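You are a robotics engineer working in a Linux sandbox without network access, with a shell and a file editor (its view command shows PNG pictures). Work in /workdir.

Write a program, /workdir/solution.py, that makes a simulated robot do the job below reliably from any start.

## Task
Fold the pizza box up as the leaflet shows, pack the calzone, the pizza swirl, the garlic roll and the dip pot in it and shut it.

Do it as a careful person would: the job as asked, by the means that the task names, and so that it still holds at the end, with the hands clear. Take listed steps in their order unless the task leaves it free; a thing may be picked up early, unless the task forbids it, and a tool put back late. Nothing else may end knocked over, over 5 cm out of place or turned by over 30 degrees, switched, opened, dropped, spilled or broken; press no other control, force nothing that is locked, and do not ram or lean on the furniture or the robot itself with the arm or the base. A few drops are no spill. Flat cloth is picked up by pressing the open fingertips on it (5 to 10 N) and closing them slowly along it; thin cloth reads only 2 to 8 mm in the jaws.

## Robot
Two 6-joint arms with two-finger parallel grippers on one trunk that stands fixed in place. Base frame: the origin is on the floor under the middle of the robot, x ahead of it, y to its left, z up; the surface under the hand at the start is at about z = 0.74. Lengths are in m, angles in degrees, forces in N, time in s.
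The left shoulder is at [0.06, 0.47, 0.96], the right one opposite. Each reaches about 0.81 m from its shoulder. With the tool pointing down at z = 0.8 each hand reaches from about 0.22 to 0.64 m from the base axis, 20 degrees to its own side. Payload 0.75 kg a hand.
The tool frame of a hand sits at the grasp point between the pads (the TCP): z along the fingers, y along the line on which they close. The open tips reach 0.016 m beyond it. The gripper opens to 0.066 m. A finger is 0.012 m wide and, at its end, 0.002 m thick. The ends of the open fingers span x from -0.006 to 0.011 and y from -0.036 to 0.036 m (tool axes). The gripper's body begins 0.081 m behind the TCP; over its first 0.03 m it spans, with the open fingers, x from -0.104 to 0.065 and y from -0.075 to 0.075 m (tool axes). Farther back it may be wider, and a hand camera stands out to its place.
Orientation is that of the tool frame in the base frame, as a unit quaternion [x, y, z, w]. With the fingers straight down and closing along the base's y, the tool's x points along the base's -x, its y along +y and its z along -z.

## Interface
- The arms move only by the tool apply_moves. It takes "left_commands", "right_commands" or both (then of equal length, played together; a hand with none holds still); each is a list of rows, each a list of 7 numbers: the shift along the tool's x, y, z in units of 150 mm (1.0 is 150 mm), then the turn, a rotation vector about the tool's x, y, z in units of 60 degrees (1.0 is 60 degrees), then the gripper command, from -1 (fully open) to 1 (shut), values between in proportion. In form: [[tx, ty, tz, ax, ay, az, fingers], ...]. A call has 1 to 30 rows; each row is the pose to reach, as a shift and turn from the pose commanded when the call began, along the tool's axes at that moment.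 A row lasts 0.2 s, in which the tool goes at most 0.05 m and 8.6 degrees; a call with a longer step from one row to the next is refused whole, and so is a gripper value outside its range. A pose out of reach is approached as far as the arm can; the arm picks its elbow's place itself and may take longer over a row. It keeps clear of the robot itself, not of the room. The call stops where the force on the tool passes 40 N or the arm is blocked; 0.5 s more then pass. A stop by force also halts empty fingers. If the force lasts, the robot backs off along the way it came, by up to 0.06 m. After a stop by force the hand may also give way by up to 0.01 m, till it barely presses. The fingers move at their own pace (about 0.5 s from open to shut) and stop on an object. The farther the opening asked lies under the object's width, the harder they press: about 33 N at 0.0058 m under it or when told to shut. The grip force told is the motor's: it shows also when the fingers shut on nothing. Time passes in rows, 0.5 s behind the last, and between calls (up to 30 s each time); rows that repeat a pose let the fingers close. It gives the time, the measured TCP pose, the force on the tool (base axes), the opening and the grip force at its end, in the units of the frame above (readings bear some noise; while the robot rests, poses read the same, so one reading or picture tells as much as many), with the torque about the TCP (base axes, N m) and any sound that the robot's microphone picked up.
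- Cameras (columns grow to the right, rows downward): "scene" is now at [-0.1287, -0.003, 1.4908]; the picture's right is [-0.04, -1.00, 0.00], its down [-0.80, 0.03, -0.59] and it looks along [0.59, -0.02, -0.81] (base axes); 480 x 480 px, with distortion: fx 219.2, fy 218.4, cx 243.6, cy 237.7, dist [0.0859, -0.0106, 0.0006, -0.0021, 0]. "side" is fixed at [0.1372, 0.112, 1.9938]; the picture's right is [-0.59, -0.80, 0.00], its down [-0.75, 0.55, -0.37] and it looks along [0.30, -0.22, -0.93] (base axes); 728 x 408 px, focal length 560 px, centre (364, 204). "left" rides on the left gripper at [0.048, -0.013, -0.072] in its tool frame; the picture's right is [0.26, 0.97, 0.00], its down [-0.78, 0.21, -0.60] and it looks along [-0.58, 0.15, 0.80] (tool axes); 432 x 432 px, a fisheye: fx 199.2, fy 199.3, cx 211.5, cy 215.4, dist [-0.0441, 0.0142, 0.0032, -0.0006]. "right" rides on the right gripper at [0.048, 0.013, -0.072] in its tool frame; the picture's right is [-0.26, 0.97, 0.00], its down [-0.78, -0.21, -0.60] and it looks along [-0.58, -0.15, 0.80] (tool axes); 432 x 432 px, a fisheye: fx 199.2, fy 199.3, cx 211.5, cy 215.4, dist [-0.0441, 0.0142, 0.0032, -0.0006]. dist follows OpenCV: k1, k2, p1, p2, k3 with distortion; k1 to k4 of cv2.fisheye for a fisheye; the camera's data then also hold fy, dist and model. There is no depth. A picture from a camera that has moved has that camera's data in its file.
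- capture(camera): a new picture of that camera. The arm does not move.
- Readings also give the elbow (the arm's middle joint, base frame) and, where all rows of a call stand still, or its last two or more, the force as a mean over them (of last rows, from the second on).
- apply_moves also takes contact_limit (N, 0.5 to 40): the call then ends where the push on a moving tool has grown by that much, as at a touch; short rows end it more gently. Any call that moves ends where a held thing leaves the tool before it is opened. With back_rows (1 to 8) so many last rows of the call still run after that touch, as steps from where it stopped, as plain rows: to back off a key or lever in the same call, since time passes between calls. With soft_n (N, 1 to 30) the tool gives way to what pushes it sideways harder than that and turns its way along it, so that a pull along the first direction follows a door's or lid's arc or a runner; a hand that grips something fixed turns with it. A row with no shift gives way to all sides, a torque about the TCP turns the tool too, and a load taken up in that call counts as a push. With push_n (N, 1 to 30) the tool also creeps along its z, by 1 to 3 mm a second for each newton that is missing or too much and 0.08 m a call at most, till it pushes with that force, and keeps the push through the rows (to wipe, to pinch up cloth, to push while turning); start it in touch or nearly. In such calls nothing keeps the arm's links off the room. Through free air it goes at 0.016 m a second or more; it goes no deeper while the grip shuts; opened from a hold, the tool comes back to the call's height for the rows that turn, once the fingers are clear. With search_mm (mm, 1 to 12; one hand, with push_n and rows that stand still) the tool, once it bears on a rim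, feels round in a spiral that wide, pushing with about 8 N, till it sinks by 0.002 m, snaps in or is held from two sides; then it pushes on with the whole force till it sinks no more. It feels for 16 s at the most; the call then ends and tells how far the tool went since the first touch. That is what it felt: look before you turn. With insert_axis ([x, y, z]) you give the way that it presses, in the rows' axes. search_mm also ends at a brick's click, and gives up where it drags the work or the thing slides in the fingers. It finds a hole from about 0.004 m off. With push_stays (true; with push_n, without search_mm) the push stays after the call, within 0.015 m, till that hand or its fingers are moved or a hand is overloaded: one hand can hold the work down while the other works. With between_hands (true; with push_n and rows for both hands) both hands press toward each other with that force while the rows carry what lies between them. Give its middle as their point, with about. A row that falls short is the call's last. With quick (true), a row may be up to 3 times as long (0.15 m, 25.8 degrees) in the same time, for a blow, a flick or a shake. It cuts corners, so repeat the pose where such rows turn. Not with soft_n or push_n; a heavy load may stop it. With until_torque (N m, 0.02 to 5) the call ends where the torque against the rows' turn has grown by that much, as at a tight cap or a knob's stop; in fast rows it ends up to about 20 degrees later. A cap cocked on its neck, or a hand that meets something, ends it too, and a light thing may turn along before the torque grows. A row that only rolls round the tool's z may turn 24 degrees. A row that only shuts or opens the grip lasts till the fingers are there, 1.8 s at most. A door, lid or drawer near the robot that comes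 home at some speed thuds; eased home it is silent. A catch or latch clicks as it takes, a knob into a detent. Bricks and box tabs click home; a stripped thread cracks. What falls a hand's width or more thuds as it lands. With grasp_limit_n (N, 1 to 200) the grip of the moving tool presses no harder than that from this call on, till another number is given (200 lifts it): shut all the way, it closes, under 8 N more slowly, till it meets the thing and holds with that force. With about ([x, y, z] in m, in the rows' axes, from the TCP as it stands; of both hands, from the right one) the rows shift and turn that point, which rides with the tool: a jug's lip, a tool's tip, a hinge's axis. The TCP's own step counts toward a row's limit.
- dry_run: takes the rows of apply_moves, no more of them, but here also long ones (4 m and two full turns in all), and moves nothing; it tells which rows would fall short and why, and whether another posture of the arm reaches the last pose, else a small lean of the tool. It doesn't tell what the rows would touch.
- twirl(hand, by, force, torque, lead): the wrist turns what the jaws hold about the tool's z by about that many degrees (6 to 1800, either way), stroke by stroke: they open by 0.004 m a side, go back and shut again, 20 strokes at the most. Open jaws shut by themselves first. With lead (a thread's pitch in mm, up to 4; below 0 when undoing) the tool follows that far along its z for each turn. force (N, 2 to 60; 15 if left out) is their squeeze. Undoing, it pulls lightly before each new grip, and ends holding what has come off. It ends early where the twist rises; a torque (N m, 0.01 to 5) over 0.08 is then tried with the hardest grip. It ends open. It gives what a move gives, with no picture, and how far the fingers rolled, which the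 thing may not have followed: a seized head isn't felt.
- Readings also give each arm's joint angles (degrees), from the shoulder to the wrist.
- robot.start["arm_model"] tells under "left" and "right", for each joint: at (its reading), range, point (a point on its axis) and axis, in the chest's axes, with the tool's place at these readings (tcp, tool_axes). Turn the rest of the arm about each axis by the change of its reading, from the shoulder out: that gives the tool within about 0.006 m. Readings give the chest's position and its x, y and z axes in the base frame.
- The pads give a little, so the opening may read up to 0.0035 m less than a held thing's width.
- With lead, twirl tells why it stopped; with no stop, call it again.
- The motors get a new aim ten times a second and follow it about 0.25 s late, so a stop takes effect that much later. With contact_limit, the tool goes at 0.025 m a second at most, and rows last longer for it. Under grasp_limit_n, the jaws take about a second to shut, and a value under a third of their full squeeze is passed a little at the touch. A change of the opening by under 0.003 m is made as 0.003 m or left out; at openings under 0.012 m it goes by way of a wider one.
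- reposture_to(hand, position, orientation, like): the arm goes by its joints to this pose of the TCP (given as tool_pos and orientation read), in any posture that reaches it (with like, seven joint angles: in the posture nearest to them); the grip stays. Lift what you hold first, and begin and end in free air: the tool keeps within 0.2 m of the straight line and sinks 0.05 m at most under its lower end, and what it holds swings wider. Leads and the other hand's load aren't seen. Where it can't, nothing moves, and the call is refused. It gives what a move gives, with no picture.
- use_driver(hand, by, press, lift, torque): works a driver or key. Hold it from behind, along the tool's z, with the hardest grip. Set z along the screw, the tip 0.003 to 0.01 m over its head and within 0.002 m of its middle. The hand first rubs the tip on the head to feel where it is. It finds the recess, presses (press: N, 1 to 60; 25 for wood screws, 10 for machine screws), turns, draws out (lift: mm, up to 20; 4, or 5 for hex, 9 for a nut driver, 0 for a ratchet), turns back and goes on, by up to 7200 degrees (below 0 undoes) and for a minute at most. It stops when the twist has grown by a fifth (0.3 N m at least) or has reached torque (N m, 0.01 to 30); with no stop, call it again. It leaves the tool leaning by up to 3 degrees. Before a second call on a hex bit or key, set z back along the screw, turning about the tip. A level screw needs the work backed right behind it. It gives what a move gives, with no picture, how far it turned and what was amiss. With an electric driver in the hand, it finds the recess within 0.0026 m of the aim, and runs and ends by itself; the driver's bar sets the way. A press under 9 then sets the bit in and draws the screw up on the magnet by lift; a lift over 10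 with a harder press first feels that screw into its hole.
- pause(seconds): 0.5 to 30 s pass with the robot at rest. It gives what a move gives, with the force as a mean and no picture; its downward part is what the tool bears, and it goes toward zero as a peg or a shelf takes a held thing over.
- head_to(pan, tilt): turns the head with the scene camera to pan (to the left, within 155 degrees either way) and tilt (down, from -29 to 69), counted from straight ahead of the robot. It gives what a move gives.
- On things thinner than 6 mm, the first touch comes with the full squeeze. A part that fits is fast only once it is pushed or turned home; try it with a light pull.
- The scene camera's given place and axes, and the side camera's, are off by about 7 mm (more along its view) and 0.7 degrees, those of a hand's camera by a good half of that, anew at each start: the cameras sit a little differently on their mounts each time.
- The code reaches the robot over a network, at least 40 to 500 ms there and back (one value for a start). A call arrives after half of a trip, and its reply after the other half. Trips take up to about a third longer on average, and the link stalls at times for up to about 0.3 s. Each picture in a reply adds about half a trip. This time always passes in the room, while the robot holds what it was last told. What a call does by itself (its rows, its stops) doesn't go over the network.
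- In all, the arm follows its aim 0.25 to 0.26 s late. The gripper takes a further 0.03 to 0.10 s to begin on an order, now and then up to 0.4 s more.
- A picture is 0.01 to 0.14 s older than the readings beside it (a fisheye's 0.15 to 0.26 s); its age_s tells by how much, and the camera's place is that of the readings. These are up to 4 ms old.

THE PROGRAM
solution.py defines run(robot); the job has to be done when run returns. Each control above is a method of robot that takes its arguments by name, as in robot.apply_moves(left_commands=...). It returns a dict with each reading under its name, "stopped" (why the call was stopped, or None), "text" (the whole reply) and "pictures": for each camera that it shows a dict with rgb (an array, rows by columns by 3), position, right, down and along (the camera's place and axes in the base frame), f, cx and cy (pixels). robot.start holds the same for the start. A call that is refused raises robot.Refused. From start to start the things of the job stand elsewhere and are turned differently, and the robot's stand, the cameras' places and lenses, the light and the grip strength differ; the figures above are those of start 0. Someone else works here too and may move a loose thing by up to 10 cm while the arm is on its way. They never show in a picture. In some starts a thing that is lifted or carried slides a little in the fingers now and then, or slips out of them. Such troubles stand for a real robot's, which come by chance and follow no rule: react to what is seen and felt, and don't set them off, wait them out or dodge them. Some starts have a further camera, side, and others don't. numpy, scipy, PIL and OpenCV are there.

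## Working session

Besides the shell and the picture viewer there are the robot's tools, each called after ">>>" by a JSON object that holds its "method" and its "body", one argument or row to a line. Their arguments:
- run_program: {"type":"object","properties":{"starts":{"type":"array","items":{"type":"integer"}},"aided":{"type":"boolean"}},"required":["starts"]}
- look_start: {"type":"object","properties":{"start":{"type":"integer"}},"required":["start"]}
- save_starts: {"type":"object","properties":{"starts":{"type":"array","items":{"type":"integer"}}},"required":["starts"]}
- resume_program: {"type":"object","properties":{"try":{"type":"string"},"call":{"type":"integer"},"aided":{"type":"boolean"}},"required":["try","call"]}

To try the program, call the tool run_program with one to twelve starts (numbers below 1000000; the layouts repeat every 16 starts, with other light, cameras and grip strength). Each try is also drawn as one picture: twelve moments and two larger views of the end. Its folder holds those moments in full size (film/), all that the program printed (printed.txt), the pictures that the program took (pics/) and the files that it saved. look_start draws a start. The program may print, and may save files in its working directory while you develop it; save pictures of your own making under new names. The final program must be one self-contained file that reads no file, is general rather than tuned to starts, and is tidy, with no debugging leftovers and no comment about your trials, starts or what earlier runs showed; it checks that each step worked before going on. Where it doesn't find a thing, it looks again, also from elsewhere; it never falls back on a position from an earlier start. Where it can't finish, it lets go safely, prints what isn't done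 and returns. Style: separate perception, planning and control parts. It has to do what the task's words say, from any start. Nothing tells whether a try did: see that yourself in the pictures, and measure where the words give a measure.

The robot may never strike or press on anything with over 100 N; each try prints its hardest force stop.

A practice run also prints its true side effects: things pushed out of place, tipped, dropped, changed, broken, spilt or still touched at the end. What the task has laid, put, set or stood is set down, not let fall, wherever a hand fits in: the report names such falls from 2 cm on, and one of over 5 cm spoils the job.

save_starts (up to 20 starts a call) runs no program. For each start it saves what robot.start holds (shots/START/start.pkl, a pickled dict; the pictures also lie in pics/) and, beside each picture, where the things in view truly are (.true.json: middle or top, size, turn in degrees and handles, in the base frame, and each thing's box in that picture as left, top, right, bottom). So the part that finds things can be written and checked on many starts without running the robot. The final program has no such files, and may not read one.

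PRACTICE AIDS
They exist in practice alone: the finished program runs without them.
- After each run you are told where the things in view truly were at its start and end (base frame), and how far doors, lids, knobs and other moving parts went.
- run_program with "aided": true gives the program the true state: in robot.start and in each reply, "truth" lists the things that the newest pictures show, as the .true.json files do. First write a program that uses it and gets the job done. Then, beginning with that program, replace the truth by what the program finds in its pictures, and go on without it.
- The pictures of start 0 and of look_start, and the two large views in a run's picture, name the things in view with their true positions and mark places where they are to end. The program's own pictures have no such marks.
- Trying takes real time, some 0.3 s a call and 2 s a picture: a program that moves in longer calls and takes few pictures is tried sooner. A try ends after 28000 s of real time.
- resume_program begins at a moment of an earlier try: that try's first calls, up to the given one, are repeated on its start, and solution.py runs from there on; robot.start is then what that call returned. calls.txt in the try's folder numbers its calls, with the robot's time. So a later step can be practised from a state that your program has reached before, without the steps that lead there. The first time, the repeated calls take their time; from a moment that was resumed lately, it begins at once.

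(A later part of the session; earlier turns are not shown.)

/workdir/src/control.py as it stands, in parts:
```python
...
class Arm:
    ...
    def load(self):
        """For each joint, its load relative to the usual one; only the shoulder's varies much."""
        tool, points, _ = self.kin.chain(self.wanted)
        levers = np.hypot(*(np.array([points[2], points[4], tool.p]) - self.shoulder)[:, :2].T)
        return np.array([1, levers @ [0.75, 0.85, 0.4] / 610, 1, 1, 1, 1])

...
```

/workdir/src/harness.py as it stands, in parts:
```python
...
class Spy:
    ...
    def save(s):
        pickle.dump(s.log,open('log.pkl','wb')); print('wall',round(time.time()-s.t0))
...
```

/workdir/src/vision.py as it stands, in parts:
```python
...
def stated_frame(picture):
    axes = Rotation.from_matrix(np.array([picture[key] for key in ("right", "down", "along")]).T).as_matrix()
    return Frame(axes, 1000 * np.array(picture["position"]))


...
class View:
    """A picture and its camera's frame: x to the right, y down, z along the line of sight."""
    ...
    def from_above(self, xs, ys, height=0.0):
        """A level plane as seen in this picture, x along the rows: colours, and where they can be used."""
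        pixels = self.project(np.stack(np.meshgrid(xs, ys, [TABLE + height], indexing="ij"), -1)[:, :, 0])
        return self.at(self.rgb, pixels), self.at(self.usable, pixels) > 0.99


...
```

```bash
cd /workdir; cat src/steps.py src/harness.py src/aided.py; echo ------; cat runs/034_start9/solution.py; echo ------; cat runs/035_start9/solution.py; echo -----; cat runs/036_start9/solution.py
```

```text
from skills import *
from aided import *
def over(spy,arm,name,outer,goal,place,waits,depth=14):
    spy.capture(camera='side'); b=truebox(spy); a=b.angles[name]
    for slant in (0,10,-10,20,-20):
        s=Straddle(arm,Box(place,b.angles).crease(name),PANELS[name].length,outer,slant); e=arm.ease(s.gripping(80,depth),s.gripping(goal,depth,50))
        if e>13: break
    print('slant',slant,e); s.crease=b.crease(name)
    arm.fly(s.on_flap(a,30,-8,30,-1).shifted(Z*70)); s.pinch(a,depth,-8)
    s.crease=Box(place,b.angles).crease(name)
    for wait,press in waits:
        arm.move(s.gripping(85,depth))
        way=[s.gripping(a,depth,min(a-90,50),press*((a-85)/(goal-85))**2) for a in np.linspace(90,goal,12)]
        arm.move(*way); spy.show('over',arm)
        while wait>0: arm.reply=spy.pause(seconds=min(wait,10)); wait-=10; spy.show('held',arm)
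        arm.move(*way[::-1])
        arm.move(replace(arm.aim,width=24),hold=5)
    arm.move(arm.aim.shifted(Z*50)); spy.show('left',arm)
def ear(spy,arm,name,goal,wait):
    b=truebox(spy); g=EarGrip(b,name); a0=b.angles[name]
    for roll in (0,180,15,195,30,210):
        q0=arm.posture(g.aim(a0,0,roll).frame); r=roll%180
        if q0 is not None and abs(q0[5])<172 and arm.solve([g.aim(a,0,roll-r) for a in np.arange(a0+r,goal+5,6)],q0): break
    else: raise Failure('ear')
    flip=roll-r
    arm.fly(g.aim(a0,24,roll,70)); arm.reach(g.aim(a0,24,roll,24)); arm.reach(g.aim(a0,24,roll),step=12)
    arm.move(*[g.aim(a0+r*s,24-16*s,roll-r*s) for s in (.25,.5,.75,1)],g.aim(a0+r,0,flip),hold=4,grasp_limit_n=200)
    arm.move(*[g.aim(a,0,flip,0,2) for a in np.linspace(a0+r,goal,28)[1:]],swing=8); spy.show('at %d'%goal,arm)
    if wait: arm.reply=spy.pause(seconds=wait)
    arm.move(*[g.aim(a,0,flip) for a in np.linspace(goal,84,12)[1:]],swing=8)
    arm.move(g.aim(84,16,flip),hold=2); arm.move(g.aim(84,16,flip,70)); spy.show('left',arm)
def levers(spy,arm,name,outer,goal=44):
    for k in range(7):
        spy.capture(camera='side'); b=truebox(spy); ang=b.angles[name]
        if ang>goal: return
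        for slant in (0,10,-10,20,-20):
            s=Straddle(arm,b.crease(name),PANELS[name].length,outer,slant); e=arm.ease(s.standing(18,0,60),s.standing(18,33,50))
            if e>13: break
        print('slant',slant,e)
        if k==0: arm.fly(s.standing(18,0,60,80))
        s.lever(ang); spy.show('lever '+name)
    raise Failure('lever')
def anchor(spy,L,b,u=-30,tilt=35,press=16):
    hold_down(L,b.frame([u,93,51.5]),leaning(b,tilt,-90),press); spy.show('anchor',L)
def carry(spy,R,name,outer,place):
    spy.capture(camera='side'); b=truebox(spy); a=b.angles[name]
    s=Straddle(R,b.crease(name),PANELS[name].length,outer)
    R.fly(s.on_flap(a,20,0,30,-1).shifted(Z*70)); s.pinch(a,20,0)
    s.crease=Box(place,b.angles).crease(name); R.reach(s.gripping(90,20))
    R.move(replace(R.aim,width=24),hold=4); R.move(R.aim.shifted(Z*60))
def on_lid(b,th,la,s,tilt,flap=None,gap=0,u=0):
    c=b.folded(back_wall=th,lid=la,flap=flap or 0).placements()
    p=c['flap' if flap else 'lid']([u,-144-s,-gap])
    return Aim.tip_at(p,b.frame.R@turn(X*tilt)@DOWN,0)
def raise_lid(spy,L,R):
    spy.capture(camera='side'); b=truebox(spy); place=b.frame; a=b.angles['flap']; s=Straddle(R,b.crease('flap'),39,-1); depth=18
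    def grip(th,la,f):
        s.crease=Box(place,b.angles).folded(back_wall=th,lid=la).crease('flap'); return s.gripping(f,depth)
    def way(*keys): return [grip(*(np.array(p)+(np.array(q)-p)*t)) for p,q in zip(keys,keys[1:]) for t in np.arange(1,9)/8]
    def look(tag):
        spy.capture(camera='side'); spy.capture(camera='scene'); spy.show(tag,R)
    keys=[(0,0,70),(30,8,50),(60,8,25),(91,8,5),(91,38,-15),(88,22,0),(60,16,45),(35,5,129),(46,15,76)]
    print('ease',R.ease(*way(*keys))); s.crease=b.crease('flap')
    R.fly(s.on_flap(a,20,-15,30,-1).shifted(Z*70)); s.pinch(a,depth,-15); look('placed')
    if R.sensed('finger_force')<15: R.move(replace(R.aim,width=14),hold=3); R.move(replace(R.aim,width=0),hold=5); look('again')
    hold_down(L,truebox(spy).frame([-30,20,3]),leaning(b,38,-90),12); spy.show('anchor',L)
    for p,q in zip(keys,keys[1:]):
        R.move(*way(p,q)); look(str(q))
        if q[2] in(-15,129): R.reply=spy.pause(seconds=10)
    R.move(replace(R.aim,width=24),hold=4); R.move(R.aim.shifted(-R.aim.frame.R[:,2]*50)); lift_off(L,100); look('raised')
    assert now(spy,'lid')>3
def shut(spy,L,R,tilt=38):
    spy.capture(camera='side'); b=truebox(spy); a=b.angles['flap']; th0,la0=b.angles['back wall'],b.angles['lid']
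    def look(tag,arm):
        r=spy.capture(camera='side'); spy.show(tag+' hinge v %d'%truebox(spy).frame.inverse()(1000*np.array(spy.truth['lid']['pivot']))[1],arm)
    anchor(spy,L,b,-35,tilt,12); back=-b.frame.R[:,1]
    way=[on_lid(b,th,la0,140,np.interp(th,[40,90],[60,50]),u=40) for th in np.linspace(th0,90,9)]
    R.fly(way[0].shifted(back*70+Z*60)); R.reach(way[0].shifted(back*40)); R.move(*way[:4]); look('third',R); R.move(*way[4:]); look('up',R)
    push=lambda la: on_lid(b,90,la,140+la/8,np.interp(la,[20,60],[50,40]),u=40)
    R.move(*[push(la) for la in (22,30,38)]); look('38',R); R.move(*[push(la) for la in (45,52)]); look('52',R)
    horn=lambda v,z: Aim.tip_at(b.frame([-35,v,z]),leaning(b,tilt,-90),0)
    L.move(horn(93,57)); L.move(horn(82,55),horn(76,45)); L.reach(horn(81,46)); look('hooked',L)
    checkpoint(spy,(L,R),'c')
    for la in (60,66,69,72,75,78,81,83):
        R.move(push(la),step=5); look(str(la),L)
    checkpoint(spy,(L,R),'d')
    L.move(L.aim.shifted(-L.aim.frame.R[:,2]*20),L.aim.shifted(-L.aim.frame.R[:,2]*60),step=5); look('out',L)
    R.move(push(90),replace(push(90),wrench=np.r_[0,0,-5,0,0,0]),step=5,hold=3); look('home',R)
    lift_off(R,80); look('off',R)
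    for k in range(3): L.reply=spy.pause(seconds=10); look('wait',L)
    print(spy.truth['lid']['now'],spy.truth['back wall']['now'])
import pickle, time, os, sys
from geometry import *
np.set_printoptions(precision=1,suppress=True,linewidth=200)
CAL={9:dict(right=([-0.54,-0.44,0.73,1.77,-0.61,-4.25],[-8.59,-4.99,6.49,-0.28,-0.01,-0.03]),left=([-0.53,-0.06,0.13,0.78,0.65,1.22],[5.79,0.39,-4.85,-0.53,-0.04,-0.1])),
     3:dict(right=([0.63,0.14,0.25,-1.82,-0.63,4.88],[4.2,0.44,-6.61,0.12,-0.7,0.15]),left=([1.49,0.87,-0.95,-3.57,-0.87,-0.87],[3.47,1.76,-4.98,-0.38,0.15,0.3]))}
SHORT={'right side':'nS','left side':'fS','right front ear':'nFE','left front ear':'fFE','right back ear':'nBE','left back ear':'fBE','front wall':'FW','wall top':'WT','inner wall':'IW','back wall':'BW','lid':'LID','right lid wing':'nW','left lid wing':'fW','lid flap':'FL'}
class Spy:
    def __init__(s,robot,calls=0):
        s.r=robot; s.start=robot.start; s.Refused=robot.Refused; s.calls=calls; s.truth={}; s.log=[]; s.t0=time.time(); s.clock=0; s.note('start',{},robot.start)
    def note(s,name,kw,r):
        for t in r.get('truth') or []: s.truth[t['name'].replace('pizza box ','')]=t
        s.clock=r.get('clock',s.clock); s.log.append((s.calls,name,kw,r))
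        if r.get('stopped'): print('STOP',s.calls,r['stopped'][:110])
        for l in r.get('text','').split('\n'):
            if any(k in l for k in('sound','heard','short','clear of')): print('  TEXT',s.calls,l[:200])
    def __getattr__(s,name):
        if name.startswith('_'): raise AttributeError(name)
        def f(**kw):
            r=getattr(s.r,name)(**kw); s.calls+=1; s.note(name,kw,r); return r
        return f
    def state(s):
        t=s.truth.get('pizza box')
        if not t: return ''
        return ' '.join('%s=%.0f'%(SHORT.get(n,n),t['now']) for n,t in s.truth.items() if 'now' in t and abs(t['now'])>0.9)+' box %d %d %d yaw %d tilt %d'%(*[round(1000*v) for v in t['centre']],(t['yaw']+360)%360-180,t['tilt'])
    def show(s,tag,a=None):
        x=''
        if a: f=a.frame; x='%s e%s r%s F%s w%.1f/%.0f'%(a.name[0],f.p-a.aim.frame.p,turn_vector(f.R@a.aim.frame.R.T),np.round(a.force).astype(int),a.width,a.sensed('finger_force'))
        st=s.state(); w=st.split(' box ')[0].split(); new=[k for k in w if k not in getattr(s,'_w',[])]; s._w=w
        print('%d t%.0f %s'%(s.calls,s.clock,tag),x,'|',' '.join(new),'box',st.split(' box ')[-1])
    def save(s):
        pickle.dump(s.log,open('log.pkl','wb')); print('wall',round(time.time()-s.t0))
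class P(pickle.Pickler):
    def persistent_id(s,o): return 'robot' if isinstance(o,Spy) else None
class U(pickle.Unpickler):
    def persistent_load(s,i): return s.spy
def checkpoint(spy,job,name):
    P(open(f'ck_{name}.pkl','wb')).dump((spy.calls,spy.truth,job)); print('CK',name,spy.calls)
def restore(spy,path):
    u=U(open(path,'rb')); u.spy=spy; spy.calls,truth,job=u.load(); spy.truth={**truth,**spy.truth}; return job
def adopt(robot,start,calls):
    from control import Arm
    st=pickle.load(open(f'/workdir/shots/{start}/start.pkl','rb'))
    spy=Spy(robot,calls); spy.start={**st,**robot.start,'arm_model':st['arm_model']}
    A={h:Arm(spy,h) for h in('left','right')}
    for h,a in A.items():
        a.calibrate(np.array(CAL[start][h][0])); c=a.commanded
        a.reply=spy.reposture_to(hand=h,position=list(c.p/1000),orientation=list(Rotation.from_matrix(c.R).as_quat()),like=list(a.sensed('joint angles')))
    spy.capture(camera='side')
    return spy,A['left'],A['right']
from box import *
from harness import *
TN={'near side':'right side','far side':'left side','near front ear':'right front ear','far front ear':'left front ear','near back ear':'right back ear','far back ear':'left back ear','near wing':'right lid wing','far wing':'left lid wing','flap':'lid flap'}
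def now(spy,name): return spy.truth.get(TN.get(name,name),{}).get('now',0.)
def truebox(spy):
    t=spy.truth['pizza box']; c=1000*np.array(t['centre']); yaw=t['yaw']+180
    fresh={x['name'].replace('pizza box ',''):x for x in spy.log[-1][3].get('truth') or []}
    a,b=[fresh.get(n) for n in('right side','left side')]
    if a and b:
        d=np.array(b['pivot'])-a['pivot']; y2=atan2(d[1],d[0]); yaw+=np.clip((y2-yaw+180)%360-180,-.5,.5)
    b=Box(Frame(turn(Z*yaw),[c[0],c[1],TABLE]))
    for n in b.angles: b.angles[n]=now(spy,n)
    return b
------
import sys; sys.path.insert(0,'/workdir/src')
from steps import *
def run(robot):
    spy=Spy(robot)
    try: go(spy)
    finally: spy.save()
def go(spy):
    L,R=restore(spy,'/workdir/runs/033_start9/ck_a.pkl')
    over(spy,R,'far side',-1,146,Frame(np.eye(3),[365,-222,TABLE]),[(30,15)])
    spy.capture(camera='side'); checkpoint(spy,(L,R),'a')
    R.fly(Aim(Frame(R.aim.frame.R,np.array([380,-300,TABLE+150])),24))
    b=truebox(spy); hold_down(L,b.frame([72,185,3]),leaning(b,28)); spy.show('hold',L)
    ear(spy,R,'near back ear',170,5)
    ear(spy,R,'far back ear',175,5)
    ear(spy,R,'near front ear',155,0)
    R.fly(Aim(Frame(R.aim.frame.R,R.aim.frame.p+[50,-120,0]),24))
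    lift_off(L,60); b=truebox(spy); hold_down(L,b.frame([-72,185,3]),leaning(b,28)); spy.show('hold',L)
    ear(spy,R,'far front ear',160,0)
    lift_off(L,100)
    spy.capture(camera='side'); spy.show('done')
    checkpoint(spy,(L,R),'b')
------
import sys; sys.path.insert(0,'/workdir/src')
from steps import *
def run(robot):
    spy=Spy(robot)
    try: go(spy)
    finally: spy.save()
def go(spy):
    L,R=restore(spy,'/workdir/runs/034_start9/ck_b.pkl'); spy.capture(camera='side')
    b=truebox(spy); at=Frame(p=[0,58,0]); s=Straddle(R,b.crease('near side')@at,48.1,1,20)
    R.fly(s.on_flap(89,28,0,30,-1).shifted(Z*70)); s.pinch(89,22,0); spy.show('pinched',R)
    L.fly(Aim.tip_at(np.array([270,120,TABLE+150]),leaning(b,55,-90),0))
    place=Box(Frame(np.eye(3),[345,-160,TABLE]),b.angles)
    s.crease=(place.crease('near side')@at); R.move(s.gripping(90,22))
    s.crease=(place.crease('near side')@at).shifted([5,0,90]); R.reach(s.gripping(90,22)); spy.capture(camera='side'); spy.show('lifted',R)
    ro=RollOver(place,-60,-1); first=ro.aim(28,14,28,55,0,0)
    L.reach(first.shifted([0,75,15])); L.reach(first.shifted([0,45,-3]),first.shifted([0,0,-3])); spy.capture(camera='side'); spy.show('under',L)
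    s.crease=place.crease('near side')@at; R.move(s.gripping(90,22)); R.move(s.gripping(90,22,None,8)); spy.show('lowered',R)
    checkpoint(spy,(L,R),'a')
    for w in [(45,14,30,55,0),(60,14,32,55,20),(75,14,32,52,50),(90,16,32,50,55),(90,45,32,50,50),(90,70,32,42),(90,90,33,25),(90,105,34,10),(90,120,35,0),(90,140,35,0),(90,160,35,0),(90,172,35,0),(90,180,35,0)]:
        L.move(ro.aim(*w),step=6,swing=3,hold=2,grasp_limit_n=200); spy.show(str(w[:2]),L)
        if w[1] in(70,120,172): spy.capture(camera='left'); spy.capture(camera='side')
    L.move(replace(L.aim,width=0),hold=4); spy.show('squeeze',L); spy.capture(camera='side')
    L.move(replace(L.aim,width=30,wrench=np.zeros(6)),hold=4); spy.show('open',L)
    L.move(L.aim.shifted([0,40,90])); spy.capture(camera='side'); spy.capture(camera='left'); spy.show('up',L)
    checkpoint(spy,(L,R),'b')
-----
import sys; sys.path.insert(0,'/workdir/src')
from steps import *
def run(robot):
    spy=Spy(robot)
    try: go(spy)
    finally: spy.save()
def go(spy):
    L,R=restore(spy,'/workdir/runs/035_start9/ck_a.pkl'); spy.capture(camera='side')
    place=truebox(spy); ro=RollOver(place,-55,-1)
    L.move(*[ro.aim(*w) for w in [(45,14,30,55,0),(60,14,32,55,20),(75,14,32,52,50),(90,16,32,50,55),(90,45,32,50,50),(90,70,32,42),(90,90,33,25),(90,105,34,10),(90,120,35,0),(90,140,37,0)]],step=6,swing=3,hold=2,grasp_limit_n=200); spy.show('140',L)
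    checkpoint(spy,(L,R),'a')
    for w in [(90,155,40,0),(90,165,43,0),(90,180,44,0)]:
        L.move(ro.aim(*w),step=6,swing=3,hold=2); spy.show(str(w[:2]),L)
    L.move(replace(L.aim,width=0),hold=4); spy.show('squeeze',L)
    for k in range(4):
        L.reply=spy.pause(seconds=3); spy.show('wait',L)
    spy.capture(camera='left'); spy.capture(camera='side'); checkpoint(spy,(L,R),'b')
    L.move(replace(L.aim,width=30,wrench=np.zeros(6)),hold=4); spy.show('open',L)
    L.move(L.aim.shifted([0,0,60]),L.aim.shifted([0,40,90])); spy.capture(camera='side'); spy.capture(camera='left'); spy.show('up',L)
    checkpoint(spy,(L,R),'c')
```

```bash
cd /workdir; for r in 037 038 039 040 041 045 048 051; do echo ------ $r; cat runs/${r}_start9/solution.py; done; ls runs | tail -30
```

```text
------ 037
import sys; sys.path.insert(0,'/workdir/src')
from steps import *
def run(robot):
    spy=Spy(robot)
    try: go(spy)
    finally: spy.save()
def go(spy):
    L,R=restore(spy,'/workdir/runs/036_start9/ck_c.pkl'); spy.capture(camera='side')
    b=truebox(spy)
    R.move(replace(R.aim,width=20,wrench=np.zeros(6)),hold=3); R.move(R.aim.shifted([0,0,60])); R.fly(Aim.tip_at(np.array([300,-400,TABLE+200]),DOWN,0)); spy.capture(camera='side'); spy.show('R off',R)
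    b=truebox(spy)
    for u in (-50,50):
        Rr=leaning(b,15,-90); p=b.frame([u,93,51.5])
        hold_down(L,p,Rr,8); spy.show('press 8',L)
        for f in (16,25):
            L.move(Aim.tip_at(p,Rr,0,force=-Z*f),hold=4); spy.show('press %d'%f,L)
        lift_off(L,40); spy.capture(camera='side'); spy.show('off',L)
        # squeeze
        p=b.frame([u,93,12]); Rr=leaning(b,0,-90)
        if L.posture(Aim.tip_at(p,Rr,0).frame) is None: print('no reach'); continue
        L.fly(Aim.tip_at(p+Z*70,Rr,24)); L.reach(Aim.tip_at(p,Rr,24)); L.move(Aim.tip_at(p,Rr,0),hold=5); spy.show('squeeze',L)
        L.move(Aim.tip_at(p,Rr,0,force=-Z*15),hold=5); spy.show('squeeze+press',L); spy.capture(camera='left')
        L.move(Aim.tip_at(p,Rr,24),hold=3); L.move(Aim.tip_at(p+Z*70,Rr,24)); spy.capture(camera='side'); spy.show('off',L)
    checkpoint(spy,(L,R),'a')
    for u in (-40,40):
        Rr=b.frame.R@turn(X*30)@pointing(-Z,X)@turn(Z*180)
        a=Aim.tip_at(b.frame([u,60,40]),Rr,66)
        for roll in (0,180):
            a=Aim.tip_at(b.frame([u,50,40]),Rr@turn(Z*roll),66)
            if R.posture(a.frame) is not None:
                R.fly(a.shifted(Z*60)); R.move(a); spy.capture(camera='right'); R.move(a.shifted(Z*60)); break
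------ 038
import sys; sys.path.insert(0,'/workdir/src')
from steps import *
def run(robot):
    spy=Spy(robot)
    try: go(spy)
    finally: spy.save()
def go(spy):
    L,R=restore(spy,'/workdir/runs/036_start9/ck_c.pkl'); spy.capture(camera='side')
    b=truebox(spy)
    hold_down(L,b.frame([-30,93,51.5]),leaning(b,25,-90),12); spy.show('press',L); lift_off(L,60)
    L.fly(Aim.tip_at(np.array([300,200,TABLE+200]),DOWN,0))
    R.move(R.aim.shifted([35,-10,2])); R.move(replace(R.aim,width=20),hold=3); R.move(R.aim.shifted([0,0,60]))
    checkpoint(spy,(L,R),'a')
    place=Frame(np.eye(3),[395,-170,TABLE])
    levers(spy,R,'far wing',-1)
    over(spy,R,'far wing',-1,146,place,[(20,14)]); checkpoint(spy,(L,R),'b')
    levers(spy,R,'near wing',1)
    over(spy,R,'near wing',1,146,place,[(20,14)]); checkpoint(spy,(L,R),'c')
    spy.capture(camera='side'); b=truebox(spy)
    for outer in (1,-1):
        print(outer,R.posture(Straddle(R,b.crease('flap'),39,outer).standing(18,0,60,80).frame))
    levers(spy,R,'flap',1); checkpoint(spy,(L,R),'d'); spy.capture(camera='side')
------ 039
import sys; sys.path.insert(0,'/workdir/src')
from steps import *
def run(robot):
    spy=Spy(robot)
    try: go(spy)
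    finally: spy.save()
def go(spy):
    L,R=restore(spy,'/workdir/runs/038_start9/ck_a.pkl')
    place=Frame(np.eye(3),[395,-170,TABLE])
    levers(spy,R,'far wing',-1)
    over(spy,R,'far wing',-1,146,place,[(20,14)]); checkpoint(spy,(L,R),'b')
    levers(spy,R,'near wing',1)
    over(spy,R,'near wing',1,146,place,[(20,14)]); checkpoint(spy,(L,R),'c')
    spy.capture(camera='side'); b=truebox(spy)
    for outer in (1,-1):
        print(outer,R.posture(Straddle(R,b.crease('flap'),39,outer).standing(18,0,60,80).frame))
    levers(spy,R,'flap',1); checkpoint(spy,(L,R),'d'); spy.capture(camera='side')
------ 040
import sys; sys.path.insert(0,'/workdir/src')
from steps import *
def run(robot):
    spy=Spy(robot)
    try: go(spy)
    finally: spy.save()
def go(spy):
    L,R=restore(spy,'/workdir/runs/039_start9/ck_c.pkl')
    levers(spy,R,'flap',-1); checkpoint(spy,(L,R),'a')
    raise_lid(spy,L,R,Frame(np.eye(3),[345,-140,TABLE])); checkpoint(spy,(L,R),'b')
------ 041
import sys; sys.path.insert(0,'/workdir/src')
from steps import *
def run(robot):
    spy=Spy(robot)
    try: go(spy)
    finally: spy.save()
def go(spy):
    L,R=restore(spy,'/workdir/runs/040_start9/ck_a.pkl')
    carry(spy,R,'far wing',-1,Frame(np.eye(3),[320,-110,TABLE])); checkpoint(spy,(L,R),'a')
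    raise_lid(spy,L,R); checkpoint(spy,(L,R),'b')
------ 045
import sys; sys.path.insert(0,'/workdir/src')
from steps import *
def run(robot):
    spy=Spy(robot)
    try: go(spy)
    finally: spy.save()
def go(spy):
    L,R=restore(spy,'/workdir/runs/041_start9/ck_a.pkl')
    raise_lid(spy,L,R); checkpoint(spy,(L,R),'b')
    R.fly(Aim.tip_at(np.array([360,-480,1020]),turn(X*50)@DOWN,0))
    shut(spy,L,R)
------ 048
import sys; sys.path.insert(0,'/workdir/src')
from steps import *
def run(robot):
    spy=Spy(robot)
    try: go(spy)
    finally: spy.save()
def go(spy):
    L,R=restore(spy,'/workdir/runs/045_start9/ck_b.pkl')
    R.fly(Aim.tip_at(np.array([360,-480,1020]),turn(X*50)@DOWN,0))
    def look(tag,arm):
        r=spy.capture(camera='side'); h=truebox(spy).frame.inverse(); spy.show(tag+' hinge v %d corner %s'%(h(1000*np.array(spy.truth['lid']['pivot']))[1],h(1000*np.array(spy.truth['lid flap']['pivot']))[1:]),arm)
    spy.capture(camera='side'); b=truebox(spy); a=b.angles['flap']; th0,la0=b.angles['back wall'],b.angles['lid']
    anchor(spy,L,b,-35,38,12); back=-b.frame.R[:,1]
    way=[on_lid(b,th,la0,95,np.interp(th,[40,90],[65,55]),u=20) for th in np.linspace(th0,90,9)]
    R.fly(way[0].shifted(back*70+Z*60)); R.reach(way[0].shifted(back*40)); R.move(*way); look('up',R)
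    push=lambda la: on_lid(b,90,la,95,55,u=20)
    R.move(*[push(la) for la in (22,30,38,45)]); look('45',R)
    L.move(L.aim.shifted(Z*4)); L.move(L.aim.shifted([0,60,60]))
    R.move(*[push(la) for la in (52,60,68)]); look('68',R)
    checkpoint(spy,(L,R),'a')
    b=truebox(spy)
    def corner(la,f,d=33,t=22,tilt=None,w=None,u=-15,press=0):
        c=b.folded(back_wall=90,lid=la,flap=f).placements()
        U=c['lid']([u,-328+d,0]); D=c['flap']([u,-328-t,0]); e=(D-U)@b.frame.R
        if tilt is None: tilt=atan2(-e[2],e[1]); w=norm(e)
        Rr=leaning(b,tilt,-90); side=int(np.sign(-Rr[:,1]@b.frame.R[:,1]))
        return Aim.tip_at(U,Rr,w,side,-Z*press)
    c=corner(69,a,tilt=8,w=62); L.reach(c.shifted([0,20,60])); L.reach(c.shifted([0,3,15])); L.reach(c,step=6); look('touch',L); spy.capture(camera='left')
    stop=lambda gap,up=0: Aim.tip_at(b.frame([-15,-98-gap,40+up]),b.frame.R@turn(X*50)@DOWN,0)
    R.move(R.aim.shifted(Z*10+back*10),stop(30,40)); look('R off',L); R.move(stop(20)); R.reach(stop(1),step=10); look('stop',R)
    for la,f in [(70,80),(71,92),(72,102),(73,112),(77,112),(80,110)]:
        L.move(corner(la,f),step=4,swing=3,hold=2); look(str((la,f)),L)
        assert now(spy,'lid')>60
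    spy.capture(camera='left'); checkpoint(spy,(L,R),'b')
    L.move(corner(81,90,tilt=10,w=45),corner(82,90,tilt=8,w=62),step=4,swing=3,hold=2); look('let go',L)
    L.move(corner(90,90,tilt=8,w=62),corner(90,90,tilt=8,w=62,press=6),step=6,swing=3,hold=4); look('home',L)
    R.move(stop(25),stop(25,100)); lift_off(L,80); look('off',L)
    for k in range(3): L.reply=spy.pause(seconds=20); look('wait',L); print(spy.truth['lid']['now'],spy.truth['back wall']['now'],spy.truth['lid flap']['now'])
------ 051
import sys; sys.path.insert(0,'/workdir/src')
from skills import *
from calib import *
from harness import *
def view_poses(arm,blank,count):
    rng=np.random.default_rng(1); found=[]
    right=arm.name=='right'
    while len(found)<120:
        target=blank.frame([rng.uniform(-30,30),rng.uniform(-220,60) if right else rng.uniform(-40,100),0])
        R=turn(X*rng.uniform(-30,30) if right else X*rng.uniform(-50,5))@turn(Y*rng.uniform(-30,25))@turn(Z*rng.uniform(-150,150))@DOWN
        sight=R@[-0.58,0,0.81]
        if sight[2]>-0.6: continue
        eye=target+sight/sight[2]*rng.uniform(200,260); frame=Frame(R,eye-R@[48,0,-72])
        hull=frame([[0,0,16],[-104,0,-100],[65,0,-80],[0,75,-100],[0,-75,-100],[0,0,-200]])
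        if hull[:,0].max()>470 or hull[:,2].min()<TABLE+105 or (np.maximum(hull[:,0]-230,hull[:,2]-900)<0).any(): continue
        if not 270<norm(hull[-1]-arm.shoulder)<560: continue
        q=arm.posture(frame)
        if q is not None and 18<q[4]<115 and abs(q[3])<90 and abs(q[5])<160: found.append((q,frame))
    Q=np.array([q for q,_ in found])/[15,15,20,25,20,60]; chosen=[0]
    while len(chosen)<count: chosen.append(int(np.linalg.norm(Q[:,None]-Q[chosen],axis=2).min(1).argmax()))
    return [found[i][1] for i in sorted(chosen,key=lambda i:found[i][0][5])]
def run(robot):
    spy=Spy(robot); L,R=Arm(spy,'left'),Arm(spy,'right')
    park=lambda a:a.fly(Aim.tip_at(np.array([330,490*np.sign(a.shoulder[1]),1020]),DOWN,66))
    park(L); park(R); spy.head_to(pan=-12,tilt=54)
    scene=spy.capture(camera='scene')['pictures']['scene']; blank=find_blank(View(scene,stated_frame(scene))); shots=[]
    for a in (L,R):
        shots.append([])
        for f in view_poses(a,blank,10):
            a.fly(Aim(f,66)); a.settle(0); shots[-1].append(a.shoot())
        if a is R:
            a.fly(Aim.tip_at(np.array([290,-330,900]),turn(Z*90)@DOWN,66)); edge=a.shoot()
        park(a)
    scene2=spy.capture(camera='scene')['pictures']['scene']
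    pickle.dump((scene,scene2,blank,shots,edge,spy.truth),open('cal.pkl','wb')); print(L.sag,R.sag,'wall',round(time.time()-spy.t0))
030_start9
031_start9
032_start9
033_start9
034_start9
035_start9
036_start9
037_start9
038_start9
039_start9
040_start9
041_start9
042_start9
043_start9
044_start9
045_start9
046_start9
047_start9
048_start9
049_start0
049_start13
049_start3
049_start9
050_start0
050_start10
050_start13
050_start14
050_start3
050_start9
051_start9
```

View /workdir/start0/pics/000_scene.png

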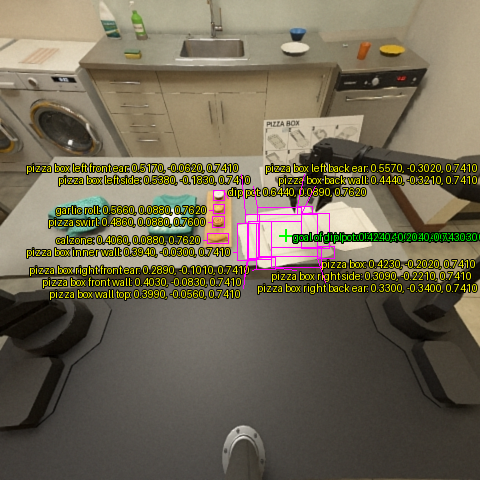

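```bash
cd /workdir; ls shots/0 shots/0/pics dev /tmp/*.py | head -80; python -c "
import json
d=json.load(open('shots/9/pics/000_side.true.json')) if __import__('os').path.exists('shots/9/pics/000_side.true.json') else None
print(type(d))
for t in (d if isinstance(d,list) else d.get('things',d)): print(str(t)[:230])
" 2>&1 | head -30; cat dev/mont.py
```

```text
/tmp/c1.py
/tmp/c2.py
/tmp/e.py
/tmp/fr.py
/tmp/k.py
/tmp/o1.py
/tmp/v1.py
/tmp/v2.py
/tmp/v3.py

dev:
__pycache__
camlib.py
flatfit.py
kin.py
lib.py
lib0.py
model.py
mont.py

shots/0:
pics
start.pkl

shots/0/pics:
000_left.json
000_left.png
000_left.true.json
000_right.json
000_right.png
000_right.true.json
000_scene.json
000_scene.png
000_scene.true.json
000_side.json
000_side.png
000_side.true.json
<class 'dict'>
{'name': 'pizza box', 'centre': [0.403, -0.21, 0.741], 'size': [0.183, 0.193, 0.003], 'yaw': 172.0, 'tilt': 0, 'foot_top_z': [0.74, 0.743], 'box': [357, 191, 459, 299]}
{'name': 'calzone', 'centre': [0.349, 0.12, 0.762], 'size': [0.086, 0.042, 0.023], 'yaw': -84.0, 'tilt': 0, 'foot_top_z': [0.75, 0.773], 'box': [256, 189, 289, 210]}
{'name': 'pizza box inside', 'top': [0.403, -0.211, 0.743], 'size': [0.156, 0.156], 'yaw': 172.0}
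{'name': 'pizza swirl', 'centre': [0.429, 0.12, 0.76], 'size': [0.051, 0.051, 0.02], 'yaw': -50.0, 'tilt': 0, 'foot_top_z': [0.75, 0.77], 'box': [280, 160, 302, 180]}
{'name': 'garlic roll', 'centre': [0.509, 0.121, 0.762], 'size': [0.049, 0.049, 0.024], 'yaw': -90.0, 'tilt': 0, 'foot_top_z': [0.75, 0.774], 'box': [298, 134, 317, 153]}
{'name': 'dip pot', 'centre': [0.587, 0.122, 0.762], 'size': [0.047, 0.047, 0.024], 'yaw': -80.0, 'tilt': 0, 'foot_top_z': [0.75, 0.774], 'box': [313, 107, 331, 126]}
{'name': 'cooling board', 'centre': [0.469, 0.121, 0.745], 'size': [0.115, 0.33, 0.01], 'yaw': -90.0, 'tilt': 0, 'foot_top_z': [0.74, 0.75], 'box': [247, 96, 351, 218]}
{'name': 'folded class t-shirt', 'centre': [0.426, 0.323, 0.791], 'size': [0.189, 0.229, 0.021], 'yaw': -90.0, 'tilt': 0, 'foot_top_z': [0.779, 0.804], 'box': [176, 86, 268, 183]}
{'name': 'pizza box right front ear', 'centre': [0.307, -0.072, 0.741], 'handles': [[0.314, -0.05, 0.741]], 'moves': 'turns', 'axis': [0.99, -0.14, 0.0], 'pivot': [0.302, -0.101, 0.741], 'now': -0.0, 'shut_open': [90.0, 0.0]}
{'name': 'folded class t-shirt', 'centre': [0.428, 0.33, 0.771], 'size': [0.189, 0.229, 0.021], 'yaw': -89.0, 'tilt': 0, 'foot_top_z': [0.758, 0.783], 'box': [176, 121, 267, 184]}
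{'name': 'pizza box right side', 'centre': [0.289, -0.193, 0.741], 'moves': 'turns', 'axis': [0.14, 0.99, 0.0], 'pivot': [0.313, -0.196, 0.741], 'now': 0.0, 'shut_open': [90.0, 0.0], 'box': [349, 260, 413, 315]}
{'name': 'pizza box inner wall', 'centre': [0.429, -0.036, 0.741], 'handles': [[0.431, -0.021, 0.741]], 'moves': 'turns', 'axis': [0.99, -0.14, 0.0], 'pivot': [0.425, -0.06, 0.741], 'now': 0.0, 'shut_open': [90.0, 0.0], 'box': [33
{'name': 'folded class t-shirt', 'centre': [0.416, 0.324, 0.75], 'size': [0.189, 0.229, 0.021], 'yaw': -91.0, 'tilt': 0, 'foot_top_z': [0.74, 0.761], 'box': [175, 124, 271, 189]}
{'name': 'pizza box wall top', 'centre': [0.425, -0.063, 0.741], 'moves': 'turns', 'axis': [0.99, -0.14, 0.0], 'pivot': [0.424, -0.067, 0.741], 'now': -0.0, 'shut_open': [90.0, 0.0], 'box': [339, 180, 377, 228]}
{'name': 'pizza box front wall', 'centre': [0.421, -0.09, 0.741], 'moves': 'turns', 'axis': [0.99, -0.14, 0.0], 'pivot': [0.417, -0.114, 0.741], 'now': -0.0, 'shut_open': [90.0, 0.0], 'box': [334, 180, 394, 244]}
{'name': 'pizza box right back ear', 'centre': [0.272, -0.312, 0.741], 'handles': [[0.273, -0.333, 0.741]], 'moves': 'turns', 'axis': [-0.99, 0.14, 0.0], 'pivot': [0.275, -0.285, 0.741], 'now': 0.0, 'shut_open': [90.0, 0.0], 'box'
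import sys
from PIL import Image, ImageDraw
def mont(files,out,cols=3,scale=1.0,crop=None):
    ims=[]
    for f in files:
        im=Image.open(f).convert('RGB')
        if crop: im=im.crop(crop)
        im=im.resize((int(im.width*scale),int(im.height*scale)),Image.LANCZOS)
        ImageDraw.Draw(im).text((3,3),f.split('/')[-1],fill=(255,0,0))
        ims.append(im)
    w=max(i.width for i in ims);h=max(i.height for i in ims)
    rows=(len(ims)+cols-1)//cols
    W=Image.new('RGB',(w*min(cols,len(ims)),h*rows))
    for k,im in enumerate(ims): W.paste(im,((k%cols)*w,(k//cols)*h))
    W.save(out)
if __name__=='__main__':
    import argparse
    a=argparse.ArgumentParser(); a.add_argument('files',nargs='+'); a.add_argument('-o',default='/tmp/m.png'); a.add_argument('-c',type=int,default=3); a.add_argument('-s',type=float,default=1); a.add_argument('--crop')
    a=a.parse_args(); mont(a.files,a.o,a.c,a.s,tuple(map(int,a.crop.split(','))) if a.crop else None)
```

```bash
cd /workdir; cat /tmp/v3.py | head -30; cat > /tmp/s1.py <<'E'
import sys,pickle,json; sys.path.insert(0,'/workdir/src')
from calib import *
from PIL import Image
ims=[]
xs,ys=np.arange(150,850,3.),np.arange(-760,400,3.)
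for s in range(16):
    st=pickle.load(open(f'shots/{s}/start.pkl','rb')); p=st['pictures']['scene']
    v=View(p,stated_frame(p)); rgb,ok=v.from_above(xs,ys)
    ims.append(np.uint8(rgb[::-1,::-1]))
W=np.vstack([np.hstack(ims[i:i+4]) for i in range(0,16,4)])
Image.fromarray(W).save('/tmp/m.png'); print(W.shape)
for s in range(16):
    d=json.load(open(f'shots/{s}/pics/000_scene.true.json')); d=d if isinstance(d,list) else d['things']
    T={t['name']:t for t in d}
    print(s,*[(n[:7],[int(1000*c) for c in T[n]['centre'][:2]],T[n]['yaw']) for n in T if n in('pizza box','cooling board') or 'leaf' in n or 'instr' in n])
print([n for n in T if 'pizza box' not in n])
E
python /tmp/s1.py
```

```text
import sys,pickle,time; sys.path.insert(0,'/workdir/src')
from calib import *
np.set_printoptions(precision=2,suppress=True,linewidth=200)
for run in sys.argv[1:]:
    scene,scene2,blank,shots,edge,truth=pickle.load(open(f'/workdir/runs/{run}/cal.pkl','rb'))
    t0=time.time(); cal,b,ok=calibrate(shots,blank); t=truth['pizza box']
    print(run,'%.1fs'%(time.time()-t0),'agree',ok,'box err',b.frame.p[:2]-1000*np.array(t['centre'][:2]),'%.2f'%((b.yaw-t['yaw'])%360-180))
    for (z,m),ss in zip(cal,shots):
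        E=[];S=[]
        for s in ss:
            v=View(s.picture,s.frame(z,m)); S.append(support(b,[v])[1]); f=v.frame; resect(v,b,[10]*3+[3]*3,(2,1.5)); tip=s.kin.forward(s.joints+z)([0,0,16]); E.append((v.frame@f.inverse())(tip)-tip)
        print('  zero',z,'mount',(s.seat.R@m.p).round(1),turn_vector(m.R),'tip rms',np.sqrt(np.mean(np.square(E),0)).round(1),'support %.2f..%.2f'%(min(S),np.median(S)))
    pickle.dump((cal,b),open(f'/workdir/runs/{run}/fit.pkl','wb'))
(936, 1548, 3)
0 ('pizza b', [423, -202], -170.0)
1 ('pizza b', [437, -193], 173.0) ('cooling', [432, 121], -84.0)
2 ('pizza b', [405, -221], -179.0) ('cooling', [385, 120], -93.0)
3 ('pizza b', [374, -164], 170.0) ('cooling', [452, 133], -87.0)
4 ('pizza b', [343, -150], 168.0) ('cooling', [480, 147], -93.0)
5 ('pizza b', [423, -162], 179.0) ('cooling', [374, 113], -86.0)
6 ('pizza b', [443, -167], 169.0) ('cooling', [464, 178], -88.0)
7 ('pizza b', [420, -207], 151.0) ('cooling', [446, 110], -86.0)
8 ('pizza b', [319, -230], 171.0) ('pizza b', [599, -313], -93.0)
9 ('pizza b', [403, -210], 172.0) ('cooling', [469, 121], -90.0)
10 ('pizza b', [366, -258], -176.0) ('cooling', [384, 52], -93.0) ('pizza b', [614, -323], -85.0)
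11 ('pizza b', [296, -194], -160.0)
12 ('pizza b', [434, -255], 166.0)
13 ('pizza b', [322, -173], 175.0) ('cooling', [347, 158], -87.0)
14 ('pizza b', [445, -104], 144.0)
15 ('pizza b', [323, -243], -180.0) ('cooling', [372, 59], -95.0)
['calzone', 'pizza swirl', 'garlic roll', 'dip pot', 'cooling board']
```

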